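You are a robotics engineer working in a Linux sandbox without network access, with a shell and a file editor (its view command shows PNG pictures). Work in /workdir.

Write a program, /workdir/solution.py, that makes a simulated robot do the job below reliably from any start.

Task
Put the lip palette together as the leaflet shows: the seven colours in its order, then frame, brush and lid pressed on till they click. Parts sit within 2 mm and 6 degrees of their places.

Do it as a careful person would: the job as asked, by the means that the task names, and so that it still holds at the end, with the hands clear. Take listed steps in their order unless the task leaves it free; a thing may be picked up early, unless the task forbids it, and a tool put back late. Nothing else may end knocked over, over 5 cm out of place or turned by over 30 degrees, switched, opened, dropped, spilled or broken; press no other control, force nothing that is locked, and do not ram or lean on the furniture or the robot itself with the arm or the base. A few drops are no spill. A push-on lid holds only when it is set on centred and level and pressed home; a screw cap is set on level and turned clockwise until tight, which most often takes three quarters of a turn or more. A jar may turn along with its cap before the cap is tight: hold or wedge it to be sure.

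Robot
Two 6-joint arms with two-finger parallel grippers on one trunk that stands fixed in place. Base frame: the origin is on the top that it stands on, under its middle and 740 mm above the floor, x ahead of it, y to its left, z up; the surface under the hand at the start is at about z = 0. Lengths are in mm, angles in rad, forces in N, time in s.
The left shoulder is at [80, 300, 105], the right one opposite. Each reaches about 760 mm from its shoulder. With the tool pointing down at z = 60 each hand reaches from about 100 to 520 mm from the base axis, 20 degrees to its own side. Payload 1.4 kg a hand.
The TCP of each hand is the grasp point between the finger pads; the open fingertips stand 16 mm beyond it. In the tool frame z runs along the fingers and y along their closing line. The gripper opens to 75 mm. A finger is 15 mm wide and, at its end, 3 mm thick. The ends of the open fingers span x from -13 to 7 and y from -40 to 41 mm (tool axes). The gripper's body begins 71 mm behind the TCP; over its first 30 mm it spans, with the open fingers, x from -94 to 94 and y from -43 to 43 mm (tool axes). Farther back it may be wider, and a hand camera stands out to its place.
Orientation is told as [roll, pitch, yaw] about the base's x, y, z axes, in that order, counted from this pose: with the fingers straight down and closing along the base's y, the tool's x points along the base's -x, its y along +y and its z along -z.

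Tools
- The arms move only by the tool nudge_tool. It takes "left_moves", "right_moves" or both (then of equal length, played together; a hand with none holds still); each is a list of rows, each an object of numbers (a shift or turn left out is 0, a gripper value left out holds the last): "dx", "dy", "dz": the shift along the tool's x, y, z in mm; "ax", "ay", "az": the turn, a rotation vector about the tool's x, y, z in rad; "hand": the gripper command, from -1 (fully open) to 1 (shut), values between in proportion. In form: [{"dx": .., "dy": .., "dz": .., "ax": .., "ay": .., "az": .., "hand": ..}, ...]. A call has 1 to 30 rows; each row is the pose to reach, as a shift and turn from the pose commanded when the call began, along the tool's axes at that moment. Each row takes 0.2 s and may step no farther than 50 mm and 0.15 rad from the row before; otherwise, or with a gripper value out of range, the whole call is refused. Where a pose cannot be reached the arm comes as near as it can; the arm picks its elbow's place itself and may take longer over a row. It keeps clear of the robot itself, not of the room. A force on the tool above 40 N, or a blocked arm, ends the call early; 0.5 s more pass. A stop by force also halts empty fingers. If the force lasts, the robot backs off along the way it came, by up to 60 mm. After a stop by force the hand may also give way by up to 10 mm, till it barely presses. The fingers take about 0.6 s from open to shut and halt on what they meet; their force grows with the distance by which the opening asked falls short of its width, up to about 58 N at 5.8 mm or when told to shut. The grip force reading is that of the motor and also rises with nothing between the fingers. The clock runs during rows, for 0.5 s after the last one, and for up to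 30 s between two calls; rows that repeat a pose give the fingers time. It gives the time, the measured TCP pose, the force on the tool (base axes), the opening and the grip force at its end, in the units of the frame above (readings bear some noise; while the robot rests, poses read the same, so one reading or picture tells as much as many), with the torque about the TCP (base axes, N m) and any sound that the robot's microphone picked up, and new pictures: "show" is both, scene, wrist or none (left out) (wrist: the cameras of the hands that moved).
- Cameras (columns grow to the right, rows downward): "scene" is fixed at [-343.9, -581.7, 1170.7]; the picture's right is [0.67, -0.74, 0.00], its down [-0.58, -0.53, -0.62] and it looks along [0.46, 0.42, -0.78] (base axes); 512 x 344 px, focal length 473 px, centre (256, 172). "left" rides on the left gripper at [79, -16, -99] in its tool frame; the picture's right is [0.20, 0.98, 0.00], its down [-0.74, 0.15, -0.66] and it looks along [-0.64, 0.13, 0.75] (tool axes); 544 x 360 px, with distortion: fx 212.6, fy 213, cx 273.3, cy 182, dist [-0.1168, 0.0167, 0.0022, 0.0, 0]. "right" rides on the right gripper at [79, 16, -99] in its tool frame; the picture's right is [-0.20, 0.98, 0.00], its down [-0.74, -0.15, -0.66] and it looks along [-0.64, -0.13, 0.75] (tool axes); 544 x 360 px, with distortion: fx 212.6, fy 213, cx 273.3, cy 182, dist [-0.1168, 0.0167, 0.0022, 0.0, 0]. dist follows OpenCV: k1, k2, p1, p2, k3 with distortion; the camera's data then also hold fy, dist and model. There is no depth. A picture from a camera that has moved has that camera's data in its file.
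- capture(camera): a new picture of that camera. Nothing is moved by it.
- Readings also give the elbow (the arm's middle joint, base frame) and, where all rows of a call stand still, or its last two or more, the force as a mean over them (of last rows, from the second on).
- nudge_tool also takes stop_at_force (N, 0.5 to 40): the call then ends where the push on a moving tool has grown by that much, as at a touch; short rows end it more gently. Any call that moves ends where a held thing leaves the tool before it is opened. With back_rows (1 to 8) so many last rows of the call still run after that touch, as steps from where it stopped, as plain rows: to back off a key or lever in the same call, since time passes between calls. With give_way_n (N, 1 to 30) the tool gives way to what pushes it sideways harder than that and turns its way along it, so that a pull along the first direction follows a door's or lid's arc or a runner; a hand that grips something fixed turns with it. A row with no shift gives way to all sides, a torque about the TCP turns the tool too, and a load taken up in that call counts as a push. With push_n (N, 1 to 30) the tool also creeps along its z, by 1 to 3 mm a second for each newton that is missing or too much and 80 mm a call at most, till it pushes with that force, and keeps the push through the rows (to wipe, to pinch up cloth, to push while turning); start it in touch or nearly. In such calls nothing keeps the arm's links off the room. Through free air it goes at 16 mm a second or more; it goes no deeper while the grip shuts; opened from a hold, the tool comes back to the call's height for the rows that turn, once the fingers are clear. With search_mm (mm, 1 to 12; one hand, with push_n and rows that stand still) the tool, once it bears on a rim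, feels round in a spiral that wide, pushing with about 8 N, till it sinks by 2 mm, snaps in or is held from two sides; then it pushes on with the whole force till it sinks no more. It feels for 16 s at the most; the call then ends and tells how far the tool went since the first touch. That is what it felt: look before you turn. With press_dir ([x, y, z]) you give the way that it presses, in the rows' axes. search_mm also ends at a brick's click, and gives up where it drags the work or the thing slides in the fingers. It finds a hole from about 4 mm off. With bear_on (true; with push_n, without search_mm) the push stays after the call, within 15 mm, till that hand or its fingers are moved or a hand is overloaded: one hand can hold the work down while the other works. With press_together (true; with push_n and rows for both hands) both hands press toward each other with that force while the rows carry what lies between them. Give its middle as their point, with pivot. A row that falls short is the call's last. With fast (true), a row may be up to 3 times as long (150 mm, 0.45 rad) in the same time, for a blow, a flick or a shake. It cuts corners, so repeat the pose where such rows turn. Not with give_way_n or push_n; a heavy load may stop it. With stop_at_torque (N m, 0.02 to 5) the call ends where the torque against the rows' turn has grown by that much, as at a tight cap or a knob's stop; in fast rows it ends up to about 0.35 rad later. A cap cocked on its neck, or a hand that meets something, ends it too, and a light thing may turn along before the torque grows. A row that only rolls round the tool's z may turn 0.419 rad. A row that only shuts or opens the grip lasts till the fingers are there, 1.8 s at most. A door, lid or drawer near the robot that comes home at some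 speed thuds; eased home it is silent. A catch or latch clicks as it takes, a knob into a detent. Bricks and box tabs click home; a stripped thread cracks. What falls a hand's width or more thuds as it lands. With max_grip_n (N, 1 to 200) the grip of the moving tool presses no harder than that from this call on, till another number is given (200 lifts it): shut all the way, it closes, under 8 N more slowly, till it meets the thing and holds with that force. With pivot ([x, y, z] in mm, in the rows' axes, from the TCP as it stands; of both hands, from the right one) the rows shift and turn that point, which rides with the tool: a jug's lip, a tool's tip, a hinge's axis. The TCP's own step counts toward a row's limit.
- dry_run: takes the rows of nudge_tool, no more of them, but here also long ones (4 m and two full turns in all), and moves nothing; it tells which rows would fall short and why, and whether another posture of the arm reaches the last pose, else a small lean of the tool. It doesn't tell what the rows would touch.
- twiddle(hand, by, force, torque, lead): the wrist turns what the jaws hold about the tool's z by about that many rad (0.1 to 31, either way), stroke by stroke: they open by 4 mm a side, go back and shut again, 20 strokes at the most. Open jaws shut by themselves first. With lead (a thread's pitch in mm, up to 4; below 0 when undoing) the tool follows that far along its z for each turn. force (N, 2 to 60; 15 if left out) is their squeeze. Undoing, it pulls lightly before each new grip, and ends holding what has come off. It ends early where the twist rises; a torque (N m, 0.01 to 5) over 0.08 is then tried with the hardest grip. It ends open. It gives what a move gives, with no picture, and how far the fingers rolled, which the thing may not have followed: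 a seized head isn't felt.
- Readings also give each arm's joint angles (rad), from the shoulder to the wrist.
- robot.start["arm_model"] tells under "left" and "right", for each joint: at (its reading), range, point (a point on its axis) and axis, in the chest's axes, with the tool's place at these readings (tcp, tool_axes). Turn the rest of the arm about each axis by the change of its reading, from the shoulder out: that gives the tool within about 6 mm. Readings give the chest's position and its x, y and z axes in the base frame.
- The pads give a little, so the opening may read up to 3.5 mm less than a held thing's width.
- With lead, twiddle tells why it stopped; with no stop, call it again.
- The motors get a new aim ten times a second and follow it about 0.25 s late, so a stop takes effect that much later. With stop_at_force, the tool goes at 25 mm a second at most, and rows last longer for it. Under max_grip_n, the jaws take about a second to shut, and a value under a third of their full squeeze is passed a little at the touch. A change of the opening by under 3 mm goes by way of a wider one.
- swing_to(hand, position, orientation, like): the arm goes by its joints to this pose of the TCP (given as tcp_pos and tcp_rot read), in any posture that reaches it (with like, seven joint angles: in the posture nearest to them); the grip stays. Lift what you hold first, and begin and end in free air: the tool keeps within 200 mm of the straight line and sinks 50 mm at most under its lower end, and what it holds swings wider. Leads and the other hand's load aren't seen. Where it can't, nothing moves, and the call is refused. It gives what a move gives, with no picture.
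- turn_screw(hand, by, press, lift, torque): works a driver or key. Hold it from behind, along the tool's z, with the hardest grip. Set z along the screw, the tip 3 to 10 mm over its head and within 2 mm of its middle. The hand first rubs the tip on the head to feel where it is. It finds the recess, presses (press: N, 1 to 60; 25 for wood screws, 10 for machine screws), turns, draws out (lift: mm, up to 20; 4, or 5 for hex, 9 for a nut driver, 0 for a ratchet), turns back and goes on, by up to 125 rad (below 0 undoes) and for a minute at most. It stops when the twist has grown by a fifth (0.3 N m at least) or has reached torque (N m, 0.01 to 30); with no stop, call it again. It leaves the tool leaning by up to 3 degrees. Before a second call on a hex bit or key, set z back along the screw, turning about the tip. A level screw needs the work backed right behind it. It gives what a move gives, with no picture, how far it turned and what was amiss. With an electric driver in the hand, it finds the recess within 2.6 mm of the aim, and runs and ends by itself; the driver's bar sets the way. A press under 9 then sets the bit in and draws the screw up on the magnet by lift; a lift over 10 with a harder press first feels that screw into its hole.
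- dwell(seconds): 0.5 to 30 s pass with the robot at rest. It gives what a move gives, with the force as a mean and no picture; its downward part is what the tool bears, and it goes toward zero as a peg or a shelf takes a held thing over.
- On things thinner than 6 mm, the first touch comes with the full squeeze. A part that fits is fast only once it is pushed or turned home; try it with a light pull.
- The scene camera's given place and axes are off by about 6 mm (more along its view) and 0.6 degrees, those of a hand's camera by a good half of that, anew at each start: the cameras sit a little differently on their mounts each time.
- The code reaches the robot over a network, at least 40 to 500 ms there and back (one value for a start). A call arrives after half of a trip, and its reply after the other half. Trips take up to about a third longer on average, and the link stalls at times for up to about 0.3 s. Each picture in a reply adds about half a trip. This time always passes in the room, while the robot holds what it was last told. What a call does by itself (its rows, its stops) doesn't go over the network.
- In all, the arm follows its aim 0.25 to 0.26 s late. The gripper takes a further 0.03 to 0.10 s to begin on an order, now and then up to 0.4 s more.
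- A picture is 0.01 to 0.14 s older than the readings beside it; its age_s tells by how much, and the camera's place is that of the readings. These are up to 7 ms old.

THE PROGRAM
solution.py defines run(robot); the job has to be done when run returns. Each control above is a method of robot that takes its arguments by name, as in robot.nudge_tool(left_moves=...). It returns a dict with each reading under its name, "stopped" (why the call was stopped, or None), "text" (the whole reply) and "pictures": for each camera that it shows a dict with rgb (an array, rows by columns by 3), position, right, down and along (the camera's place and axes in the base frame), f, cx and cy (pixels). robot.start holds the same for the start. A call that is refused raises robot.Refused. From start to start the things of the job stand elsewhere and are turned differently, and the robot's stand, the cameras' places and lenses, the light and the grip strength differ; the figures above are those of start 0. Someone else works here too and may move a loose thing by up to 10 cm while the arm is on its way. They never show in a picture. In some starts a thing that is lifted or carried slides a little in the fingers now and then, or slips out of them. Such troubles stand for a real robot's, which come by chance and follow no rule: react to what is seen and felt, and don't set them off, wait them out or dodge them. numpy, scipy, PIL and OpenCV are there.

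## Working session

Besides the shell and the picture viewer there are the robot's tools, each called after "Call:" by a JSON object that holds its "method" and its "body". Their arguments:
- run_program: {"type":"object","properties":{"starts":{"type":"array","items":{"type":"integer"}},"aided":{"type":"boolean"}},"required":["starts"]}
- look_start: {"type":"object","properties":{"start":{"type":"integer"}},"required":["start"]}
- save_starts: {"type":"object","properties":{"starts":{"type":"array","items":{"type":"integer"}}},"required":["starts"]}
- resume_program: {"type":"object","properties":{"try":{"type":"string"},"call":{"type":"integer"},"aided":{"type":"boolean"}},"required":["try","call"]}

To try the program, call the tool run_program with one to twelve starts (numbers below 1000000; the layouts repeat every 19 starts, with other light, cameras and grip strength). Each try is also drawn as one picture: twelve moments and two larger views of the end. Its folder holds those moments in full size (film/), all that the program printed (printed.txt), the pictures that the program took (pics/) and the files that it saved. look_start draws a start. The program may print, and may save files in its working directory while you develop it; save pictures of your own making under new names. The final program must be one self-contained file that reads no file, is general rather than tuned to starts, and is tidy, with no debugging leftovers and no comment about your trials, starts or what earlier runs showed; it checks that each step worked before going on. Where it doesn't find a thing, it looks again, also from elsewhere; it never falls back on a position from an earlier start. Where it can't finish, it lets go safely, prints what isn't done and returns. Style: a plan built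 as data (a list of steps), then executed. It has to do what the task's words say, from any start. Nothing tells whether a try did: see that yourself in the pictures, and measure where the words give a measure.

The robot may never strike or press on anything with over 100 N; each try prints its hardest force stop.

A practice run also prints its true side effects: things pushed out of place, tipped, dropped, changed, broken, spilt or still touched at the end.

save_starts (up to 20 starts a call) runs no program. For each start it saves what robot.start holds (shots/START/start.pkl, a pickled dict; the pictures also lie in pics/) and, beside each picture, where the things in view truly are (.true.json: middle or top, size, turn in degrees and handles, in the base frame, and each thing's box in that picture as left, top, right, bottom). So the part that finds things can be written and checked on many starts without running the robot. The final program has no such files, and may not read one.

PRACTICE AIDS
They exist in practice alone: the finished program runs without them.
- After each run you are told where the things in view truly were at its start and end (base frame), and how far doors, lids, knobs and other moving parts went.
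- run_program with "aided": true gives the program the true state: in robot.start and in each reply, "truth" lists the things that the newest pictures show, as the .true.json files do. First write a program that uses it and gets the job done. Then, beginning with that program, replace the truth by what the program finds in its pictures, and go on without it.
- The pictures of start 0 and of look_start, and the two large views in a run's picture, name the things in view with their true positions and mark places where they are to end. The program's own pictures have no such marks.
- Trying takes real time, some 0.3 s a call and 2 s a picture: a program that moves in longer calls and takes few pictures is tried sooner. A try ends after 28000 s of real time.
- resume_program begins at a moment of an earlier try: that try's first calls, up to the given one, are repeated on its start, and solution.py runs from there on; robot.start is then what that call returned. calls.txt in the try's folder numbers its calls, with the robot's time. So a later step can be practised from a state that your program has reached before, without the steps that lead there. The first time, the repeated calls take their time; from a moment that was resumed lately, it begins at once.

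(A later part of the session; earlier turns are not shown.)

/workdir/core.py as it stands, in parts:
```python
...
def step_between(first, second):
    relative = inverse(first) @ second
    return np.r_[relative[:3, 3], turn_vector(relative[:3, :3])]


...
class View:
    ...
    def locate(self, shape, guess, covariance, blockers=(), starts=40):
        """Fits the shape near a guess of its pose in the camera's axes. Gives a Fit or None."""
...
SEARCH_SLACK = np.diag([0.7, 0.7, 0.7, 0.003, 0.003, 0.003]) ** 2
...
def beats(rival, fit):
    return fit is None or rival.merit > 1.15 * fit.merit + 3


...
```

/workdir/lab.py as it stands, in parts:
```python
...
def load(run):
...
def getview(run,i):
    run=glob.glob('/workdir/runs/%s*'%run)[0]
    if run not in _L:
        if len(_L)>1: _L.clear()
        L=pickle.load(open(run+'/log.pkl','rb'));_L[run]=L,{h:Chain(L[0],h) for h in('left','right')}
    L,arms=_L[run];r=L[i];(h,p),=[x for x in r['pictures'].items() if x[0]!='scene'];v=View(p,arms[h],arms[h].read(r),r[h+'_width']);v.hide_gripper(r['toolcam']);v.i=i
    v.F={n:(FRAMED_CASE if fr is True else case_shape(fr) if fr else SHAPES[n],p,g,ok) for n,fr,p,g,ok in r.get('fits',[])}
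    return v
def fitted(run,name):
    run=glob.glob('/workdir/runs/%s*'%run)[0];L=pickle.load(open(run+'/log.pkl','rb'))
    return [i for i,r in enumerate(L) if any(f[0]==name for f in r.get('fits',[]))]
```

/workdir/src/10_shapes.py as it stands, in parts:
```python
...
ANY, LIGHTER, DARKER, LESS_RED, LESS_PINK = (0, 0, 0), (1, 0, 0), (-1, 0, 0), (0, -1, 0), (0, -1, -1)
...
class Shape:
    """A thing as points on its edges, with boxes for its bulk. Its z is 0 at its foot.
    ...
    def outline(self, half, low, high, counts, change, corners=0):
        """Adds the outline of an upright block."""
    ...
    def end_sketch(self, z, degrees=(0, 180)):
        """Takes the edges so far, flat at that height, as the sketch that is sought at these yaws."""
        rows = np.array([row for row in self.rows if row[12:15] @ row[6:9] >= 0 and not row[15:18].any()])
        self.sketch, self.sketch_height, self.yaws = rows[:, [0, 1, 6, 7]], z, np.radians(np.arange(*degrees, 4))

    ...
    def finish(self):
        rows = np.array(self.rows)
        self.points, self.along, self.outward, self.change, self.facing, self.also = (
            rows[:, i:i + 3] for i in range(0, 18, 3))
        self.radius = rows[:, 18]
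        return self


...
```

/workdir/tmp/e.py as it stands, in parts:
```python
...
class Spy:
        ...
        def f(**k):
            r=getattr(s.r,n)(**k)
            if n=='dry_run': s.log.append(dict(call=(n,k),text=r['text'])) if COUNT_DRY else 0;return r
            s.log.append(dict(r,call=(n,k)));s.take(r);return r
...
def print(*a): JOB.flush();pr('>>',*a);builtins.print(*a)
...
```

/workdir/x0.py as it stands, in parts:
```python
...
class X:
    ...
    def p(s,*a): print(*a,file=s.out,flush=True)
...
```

View /workdir/tmp/a.png

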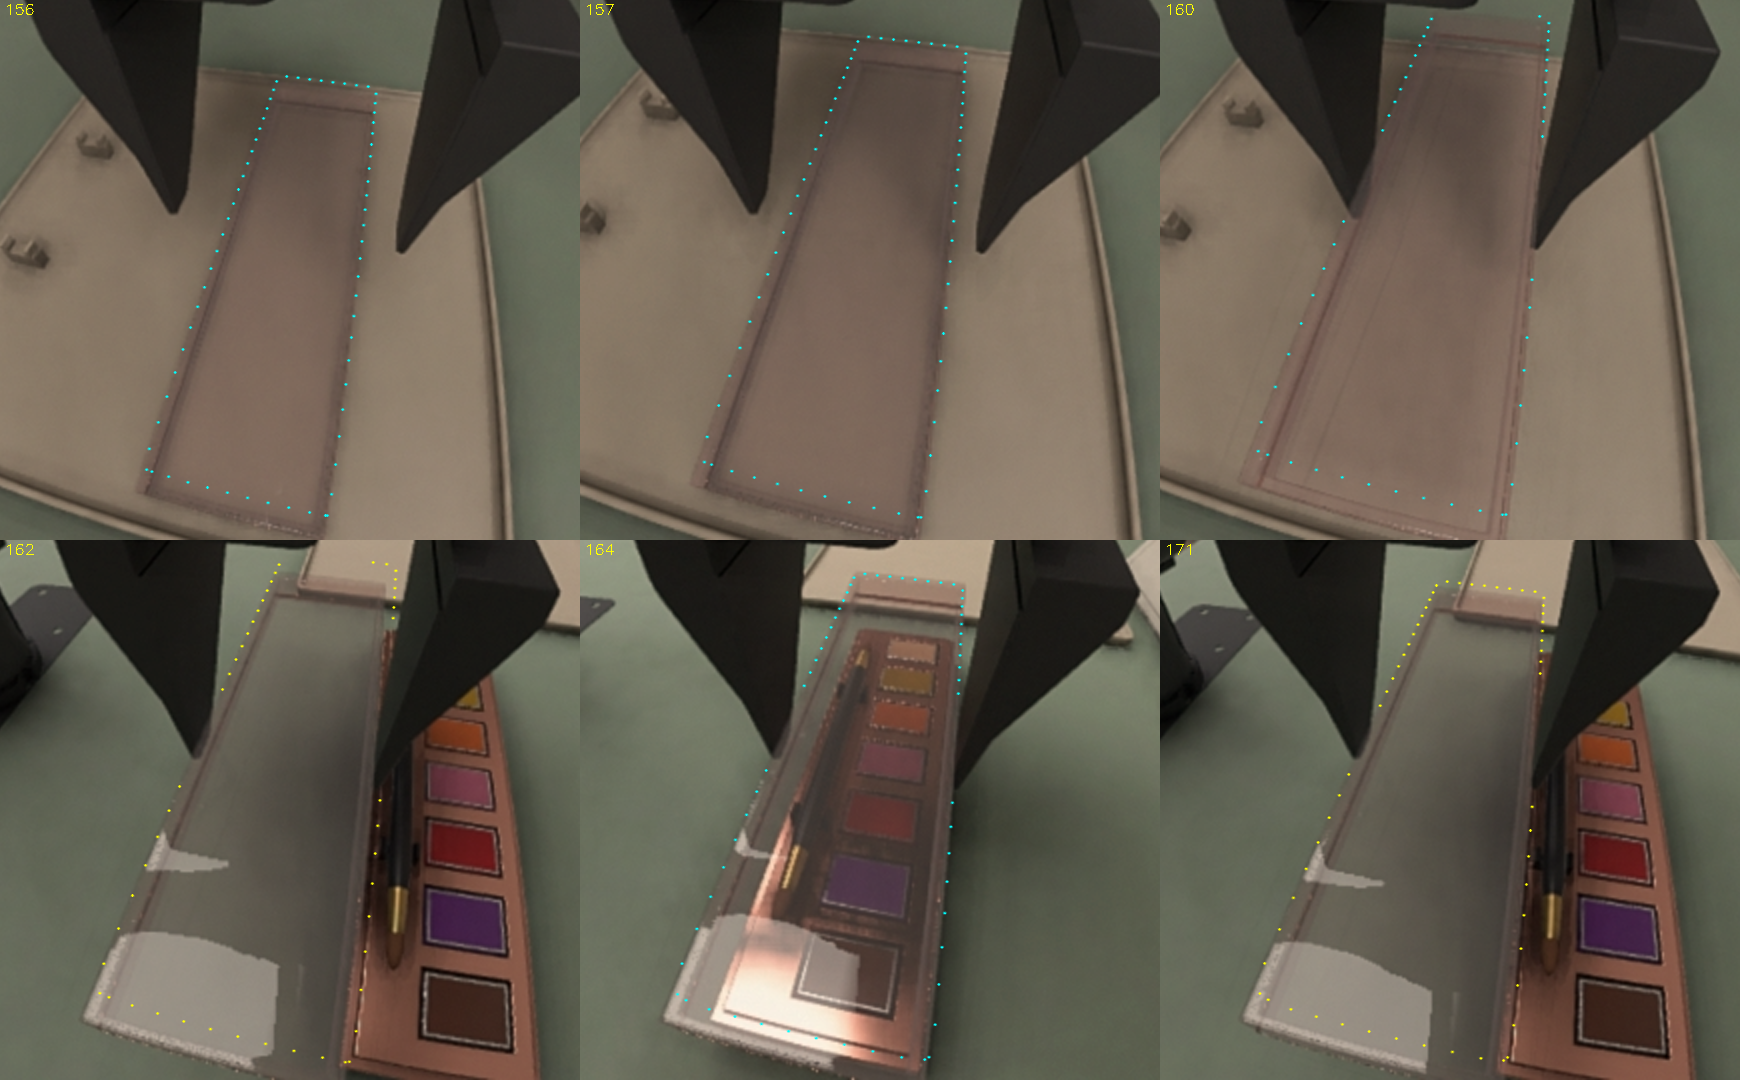

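```bash
cd /workdir && cat > w7.py <<'P'
from lab import *
import sys
def lid(n,m,c=0.02):
    shape = Shape((102, 29), 17, contrast=c, span=4, blur=1, noise=(0.5, 0.01))
    shape.outline((102.1, 29.15), 0.4, 16.5, (n, m), LESS_PINK, 2)
    shape.end_sketch(8);return shape.finish()
S=[lid(24,8),lid(24,20)]
for run in sys.argv[1:]:
    L=pickle.load(open(glob.glob('runs/%s*'%run)[0]+'/log.pkl','rb'))
    for i in fitted(run,'lid'):
        if i<40: continue
        v=getview(run,i);_,p,g,ok=v.F['lid'];held=50<v.width<60
        if np.linalg.norm(p[:3,3])>230: continue
        bl=[(f[1],lo-(2.5,2.5,0),hi+2.5) for n,f in v.F.items() if n!='lid' for lo,hi in f[0].solids];o=[]
        for s in S:
            a=v.locate(s,g,SEARCH_SLACK*1.5,bl);b=v.locate(s,g,SEARCH_SLACK+np.diag(np.array((4,.8,5,.02,.1,.02) if held else (7,4,.3,.002,.002,.04))**2),bl)
            if a and b: d=step_between(g,b.pose);o.append('q%.2f m%2.0f > q%.2f m%2.0f %s [%5.1f %5.1f %5.1f]'%(a.quality,a.merit,b.quality,b.merit,'BEATS' if beats(b,a) else '     ',d[0],d[2],np.degrees(d[4])))
        print(run[4:],i,'H' if held else ' ',' | '.join(o))
P
python3 w7.py 024_start23 024_start20 024_start24 024_start25 024_start31 021_start2 021_start3
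```

```text
start23 140   q0.57 m12 > q0.56 m12       [ -2.2  -0.1  -0.0] | q0.56 m12 > q0.58 m13       [ -2.6  -0.1  -0.0]
start23 141   q0.69 m18 > q0.72 m19       [  1.4   0.3  -0.0] | q0.73 m23 > q0.75 m24       [  1.4   0.3  -0.0]
start23 144   q0.64 m17 > q0.65 m18       [ -1.5  -0.0  -0.0] | q0.70 m25 > q0.70 m26       [ -1.5  -0.0  -0.0]
start23 153   q0.70 m27 > q0.70 m27       [  1.0   0.4   0.1] | q0.74 m38 > q0.74 m38       [  1.0   0.6   0.2]
start23 154   q0.68 m19 > q0.68 m19       [ -0.1  -0.2  -0.0] | q0.63 m21 > q0.63 m21       [ -0.1  -0.2  -0.0]
start23 156   q0.59 m19 > q0.66 m22       [  5.8  -0.5   0.0] | q0.55 m22 > q0.57 m25       [ -3.0  -0.6  -0.0]
start23 157   q0.65 m23 > q0.65 m23       [  0.3  -0.8  -0.1] | q0.59 m26 > q0.59 m26       [  1.1  -0.6   0.0]
start23 160 H q0.59 m14 > q0.80 m21 BEATS [  6.9  -0.1   0.2] | q0.46 m10 > q0.81 m27 BEATS [  6.9   0.0   0.2]
start23 162 H q0.15 m-8 > q0.64 m16 BEATS [  8.1  -5.0  -3.8] | q0.13 m-12 > q0.67 m25 BEATS [  8.1  -4.9  -3.8]
start23 163 H q0.47 m10 > q0.64 m17 BEATS [  6.8  -1.0   2.0] | q0.44 m12 > q0.67 m26 BEATS [  6.8  -0.9   2.1]
start23 164 H q0.55 m15 > q0.73 m22 BEATS [  6.7  -1.7   2.5] | q0.58 m23 > q0.75 m32 BEATS [  6.8  -1.7   2.6]
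start23 171 H q0.20 m-6 > q0.64 m18 BEATS [  7.1  -3.1  -1.6] | q0.15 m-13 > q0.69 m27 BEATS [  7.1  -3.0  -1.6]
start23 175 H q0.51 m12 > q0.84 m28 BEATS [  7.0  -4.1   4.1] | q0.48 m14 > q0.82 m37 BEATS [  7.0  -4.1   4.2]
start23 178   q0.86 m35 > q0.86 m35       [  0.0  -0.0   0.0] | q0.86 m45 > q0.86 m45       [  0.0   0.0   0.0]
start23 180   q0.83 m35 > q0.84 m36       [ -1.3  -0.9   0.2] | q0.83 m47 > q0.83 m48       [ -1.3  -1.0   0.2]
start23 181   q0.81 m35 > q0.81 m35       [ -0.2  -0.7   0.0] | q0.80 m46 > q0.80 m46       [ -0.3  -0.8   0.1]
start23 184 H q0.81 m26 > q0.83 m27       [  0.0  -0.8   0.4] | q0.82 m33 > q0.84 m35       [ -0.0  -0.7   0.4]
start23 186 H q0.51 m10 > q0.61 m18 BEATS [ -0.5  -2.4   2.9] | q0.54 m15 > q0.64 m28 BEATS [ -0.2  -5.4   1.1]
start23 187 H q0.57 m16 > q0.64 m20       [ -0.4   0.9   0.8] | q0.62 m27 > q0.67 m30       [ -0.3   0.9   0.8]
start23 188 H q0.65 m19 > q0.75 m26 BEATS [ -1.1  -1.1  -0.9] | q0.67 m29 > q0.75 m37 BEATS [ -1.1  -1.1  -1.0]
start20 135   q0.75 m23 > q0.76 m23       [ -0.8  -0.2  -0.1] | q0.73 m28 > q0.73 m29       [ -0.7   0.2  -0.2]
start20 136   q0.72 m19 > q0.72 m19       [  0.6  -0.7   0.0] | q0.72 m25 > q0.73 m26       [  0.6  -0.8   0.0]
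start20 139 H q0.76 m19 > q0.77 m19       [ -0.6  -0.3  -0.1] | q0.75 m24 > q0.76 m24       [ -0.6  -0.2  -0.2]
start20 148   q0.49 m 7 > q0.54 m10       [  3.2   0.1   0.0] | q0.49 m 8 > q0.55 m11       [  3.5   0.1   0.0]
start20 149   q0.69 m16 > q0.69 m16       [  1.0   0.0   0.0] | q0.72 m20 > q0.72 m20       [  1.0   0.0   0.0]
start20 152   q0.59 m15 > q0.60 m15       [  1.4  -0.1   0.0] | q0.65 m22 > q0.66 m23       [  1.4  -0.1   0.0]
start20 159   q0.74 m28 > q0.74 m28       [ -0.1   0.4  -0.1] | q0.76 m39 > q0.77 m39       [ -0.1   0.5  -0.1]
start20 160   q0.73 m27 > q0.73 m28       [  0.4  -0.1   0.1] | q0.77 m40 > q0.76 m40       [  0.3  -0.1   0.1]
start20 163 H q0.72 m18 > q0.74 m20       [ -0.2  -0.7   0.1] | q0.74 m25 > q0.76 m27       [ -0.2  -0.6  -0.0]
start20 164 H q0.61 m14 > q0.64 m15       [  0.3  -3.0  -1.8] | q0.66 m21 > q0.69 m22       [  0.3  -2.9  -1.8]
start20 165 H q0.62 m14 > q0.65 m15       [ -0.1   1.4   0.6] | q0.67 m21 > q0.68 m22       [ -0.1   1.4   0.6]
start20 166 H q0.80 m22 > q0.81 m22       [ -0.1  -0.6   0.0] | q0.80 m29 > q0.82 m30       [ -0.1  -0.5  -0.0]
start24 116   q0.76 m14 > q0.75 m15       [  0.0  -0.6   0.0] | q0.76 m14 > q0.75 m15       [  0.0  -0.6   0.0]
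start24 117   q0.74 m14 > q0.75 m14       [  0.0  -0.2   0.0] | q0.74 m14 > q0.75 m14       [  0.0  -0.2   0.0]
start24 120 H q0.70 m16 > q0.70 m15       [ -0.0  -0.1   0.4] | q0.70 m16 > q0.70 m15       [ -0.0  -0.1   0.4]
start24 129   q0.49 m 7 > q0.51 m 9       [  0.9  -0.1   0.0] | q0.49 m 7 > q0.52 m10       [  1.3  -0.1   0.0]
start24 130   q0.68 m17 > q0.69 m17       [ -0.2  -0.3   0.0] | q0.72 m22 > q0.72 m22       [ -0.2  -0.3   0.0]
start24 133   q0.61 m16 > q0.62 m16       [  0.4  -0.4   0.0] | q0.66 m23 > q0.67 m23       [  0.5  -0.4   0.0]
start24 140   q0.66 m23 > q0.66 m23       [ -0.6   0.2   0.0] | q0.69 m33 > q0.70 m34       [ -0.6   0.3   0.0]
start24 141   q0.69 m24 > q0.69 m25       [ -0.7  -0.3   0.1] | q0.71 m35 > q0.71 m35       [ -0.7  -0.4   0.1]
start24 144 H q0.73 m22 > q0.74 m23       [ -0.4  -0.3   0.1] | q0.75 m33 > q0.76 m34       [ -0.4  -0.3   0.1]
start24 146 H q0.63 m17 > q0.64 m17       [ -0.2   0.4  -0.1] | q0.67 m27 > q0.68 m28       [ -0.2   0.3  -0.2]
start24 147 H q0.60 m15 > q0.63 m17       [  0.1  -1.4  -1.0] | q0.64 m25 > q0.67 m28       [  0.1  -1.5  -1.0]
start24 148 H q0.66 m19 > q0.71 m22       [  0.3  -1.8  -1.3] | q0.64 m25 > q0.66 m27       [  0.3  -1.8  -1.4]
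start25 198   q0.56 m11 > q0.59 m13       [  1.6  -0.1   0.0] | q0.56 m11 > q0.60 m14       [  1.9  -0.1   0.0]
start25 199   q0.75 m18 > q0.76 m19       [ -1.0   0.1   0.0] | q0.77 m22 > q0.78 m23       [ -1.1   0.1   0.0]
start25 202   q0.70 m20 > q0.70 m20       [ -0.4  -0.2   0.1] | q0.74 m27 > q0.73 m26       [ -0.4  -0.2   0.1]
start25 209   q0.69 m24 > q0.69 m25       [ -1.0   0.6  -0.1] | q0.72 m36 > q0.72 m37       [ -1.0   0.7  -0.1]
start25 210   q0.73 m27 > q0.73 m27       [ -0.6  -0.0   0.1] | q0.75 m39 > q0.75 m39       [ -0.6  -0.1   0.1]
start25 213 H q0.70 m17 > q0.75 m21       [ -0.6  -0.6   0.7] | q0.71 m23 > q0.75 m27       [ -0.6  -0.6   0.7]
start25 214 H q0.66 m17 > q0.72 m20       [ -0.3   0.2   0.9] | q0.70 m23 > q0.73 m25       [ -0.3   0.2   0.8]
start25 215 H q0.69 m18 > q0.71 m19       [ -0.2   0.8   0.5] | q0.71 m24 > q0.73 m25       [ -0.2   1.0   0.3]
start25 216 H q0.81 m23 > q0.84 m24       [ -1.0  -1.0  -0.5] | q0.77 m26 > q0.80 m28       [ -1.0  -1.1  -0.5]
start31 150   q0.75 m22 > q0.75 m22       [ -0.9   0.5   0.0] | q0.75 m30 > q0.76 m30       [ -0.9   0.8  -0.0]
start31 151   q0.69 m18 > q0.68 m18       [  0.0  -0.0   0.1] | q0.70 m24 > q0.70 m24       [  0.1  -0.1   0.1]
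start31 154 H q0.72 m17 > q0.74 m17       [ -0.7   0.1  -0.0] | q0.72 m22 > q0.73 m22       [ -0.7   0.1  -0.0]
start31 164   q0.52 m 9 > q0.54 m 9       [ -9.6   0.4   0.1] | q0.49 m 8 > q0.53 m10       [  3.8   0.3   0.0]
start31 165   q0.63 m14 > q0.64 m14       [  0.4   0.1   0.0] | q0.66 m17 > q0.67 m18       [  0.4   0.1   0.0]
start31 168   q0.56 m13 > q0.57 m14       [  1.3  -0.0   0.1] | q0.62 m20 > q0.63 m21       [  1.4  -0.0   0.1]
start31 177   q0.69 m24 > q0.69 m24       [  0.1   0.7  -0.0] | q0.71 m34 > q0.71 m34       [  0.1   0.8  -0.1]
start31 178   q0.70 m24 > q0.71 m25       [ -0.3   0.1   0.1] | q0.74 m35 > q0.74 m35       [ -0.3   0.1   0.1]
start31 181 H q0.72 m18 > q0.74 m19       [  0.3  -0.1   0.2] | q0.74 m23 > q0.76 m25       [  0.3   0.0   0.1]
start31 183 H q0.58 m12 > q0.60 m12       [ -0.3   3.5   2.6] | q0.58 m15 > q0.61 m17       [ -0.3   3.6   2.5]
start31 184 H q0.61 m13 > q0.64 m14       [  0.3  -1.9  -1.4] | q0.64 m18 > q0.67 m20       [  0.2  -2.0  -1.3]
start31 185 H q0.76 m20 > q0.73 m19       [  0.1   0.3  -0.1] | q0.70 m22 > q0.69 m21       [  0.1   0.3  -0.3]
start2 122   q0.69 m19 > q0.71 m21       [ -2.1  -0.2   0.0] | q0.69 m23 > q0.67 m24       [ -2.2  -0.3   0.0]
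start2 123   q0.79 m20 > q0.79 m21       [  0.9  -0.3  -0.0] | q0.79 m23 > q0.79 m23       [  0.9  -0.3  -0.0]
start2 126   q0.79 m23 > q0.79 m23       [ -0.3  -0.3   0.0] | q0.79 m27 > q0.79 m27       [ -0.3  -0.2   0.0]
start2 133   q0.80 m29 > q0.80 m30       [  0.8  -0.6  -0.0] | q0.81 m38 > q0.81 m38       [  0.8  -0.6  -0.0]
start2 134   q0.77 m28 > q0.77 m28       [  0.7  -0.9  -0.1] | q0.79 m37 > q0.78 m37       [  0.7  -1.0  -0.2]
start2 137 H q0.78 m25 > q0.78 m26       [ -0.1  -0.2  -0.1] | q0.78 m34 > q0.77 m34       [ -0.1  -0.2  -0.1]
start2 138 H q0.55 m13 > q0.62 m16       [  0.1   1.9  -1.8] | q0.54 m17 > q0.59 m20       [  0.1   1.9  -1.8]
start2 139 H q0.59 m15 > q0.63 m17       [  0.0   1.0  -1.1] | q0.60 m22 > q0.65 m24       [  0.1   1.0  -1.0]
start2 140 H q0.73 m22 > q0.78 m25       [ -0.1  -1.3   0.5] | q0.71 m29 > q0.78 m34       [ -0.1  -1.3   0.6]
start3 104   q0.71 m20 > q0.72 m22       [  1.5  -0.5   0.1] | q0.71 m26 > q0.73 m28       [  1.4  -0.4   0.1]
start3 105   q0.70 m18 > q0.70 m18       [  1.0  -0.1   0.0] | q0.68 m22 > q0.70 m23       [  1.0  -0.1   0.0]
start3 108 H q0.73 m17 > q0.74 m18       [  0.5  -1.3  -0.2] | q0.73 m22 > q0.73 m23       [  0.5  -1.3  -0.3]
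start3 120   q0.58 m13 > q0.59 m13       [  0.6  -0.3   0.0] | q0.62 m17 > q0.63 m17       [  0.6  -0.3   0.0]
start3 121   q0.58 m14 > q0.65 m18       [ -5.4   0.2   0.1] | q0.59 m17 > q0.65 m22       [ -5.8   0.2   0.1]
start3 124   q0.66 m18 > q0.68 m20       [ -2.1   0.1   0.1] | q0.70 m25 > q0.72 m27       [ -2.1   0.1   0.1]
start3 134   q0.71 m26 > q0.71 m26       [  0.4  -0.8  -0.0] | q0.69 m33 > q0.68 m32       [  0.6  -0.7   0.0]
start3 135   q0.72 m27 > q0.71 m27       [  0.5  -1.3  -0.2] | q0.72 m37 > q0.72 m37       [  0.5  -1.4  -0.2]
start3 138 H q0.71 m24 > q0.72 m24       [  0.4  -0.0   0.0] | q0.72 m34 > q0.73 m35       [  0.5   0.1   0.1]
start3 140 H q0.60 m17 > q0.60 m17       [ -0.1  -0.3   0.1] | q0.65 m29 > q0.65 m29       [ -0.0  -0.3   0.1]
start3 141 H q0.61 m18 > q0.62 m18       [  0.1   0.2  -0.3] | q0.65 m28 > q0.65 m29       [  0.1   0.2  -0.3]
start3 142 H q0.72 m24 > q0.74 m25       [ -0.4  -1.4   0.3] | q0.73 m31 > q0.76 m35       [  1.6  -1.1   0.6]
```

```bash
cd /workdir && wc -l src/*.py && cat build.sh mk.sh ed.py
```

```text
  111 src/00_head.py
  210 src/10_shapes.py
  189 src/20_view.py
  101 src/25_search.py
   96 src/30_arm.py
  144 src/40_world.py
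  138 src/50_plan.py
  204 src/55_eyes.py
  176 src/60_rig.py
  354 src/70_job.py
 1723 total
#!/bin/bash
cd /workdir; python3 - "$@" <<'P'
import glob,sys
s='\n\n'.join(open(f).read() for f in sorted(glob.glob('src/*.py')))
open('core.py','w').write(s)
if len(sys.argv)>1: s+='\n\n'+open(sys.argv[1]).read()
open('solution.py','w').write(s)
P
#!/bin/bash
# mk.sh ["('run',step)"] ["skip set"] -> debug build
cd /workdir; (cat dbg.py; echo "RESUME=${1:-None};SKIP=${2:-()}") > tmp/e.py; ./build.sh tmp/e.py
def sub(f,a,b):
    f=[p for p in __import__('glob').glob('/workdir/src/%s*'%f)][0] if not f.endswith('.py') else f
    s=open(f).read();assert s.count(a)==1,(f,a,s.count(a));open(f,'w').write(s.replace(a,b))
def between(f,a,b,new):
    f=[p for p in __import__('glob').glob('/workdir/src/%s*'%f)][0] if not f.endswith('.py') else f
    s=open(f).read();assert s.count(a)==1,(f,a,s.count(a));i=s.index(a);j=s.index(b,i+1) if b else len(s);open(f,'w').write(s[:i]+new+s[j:])
```

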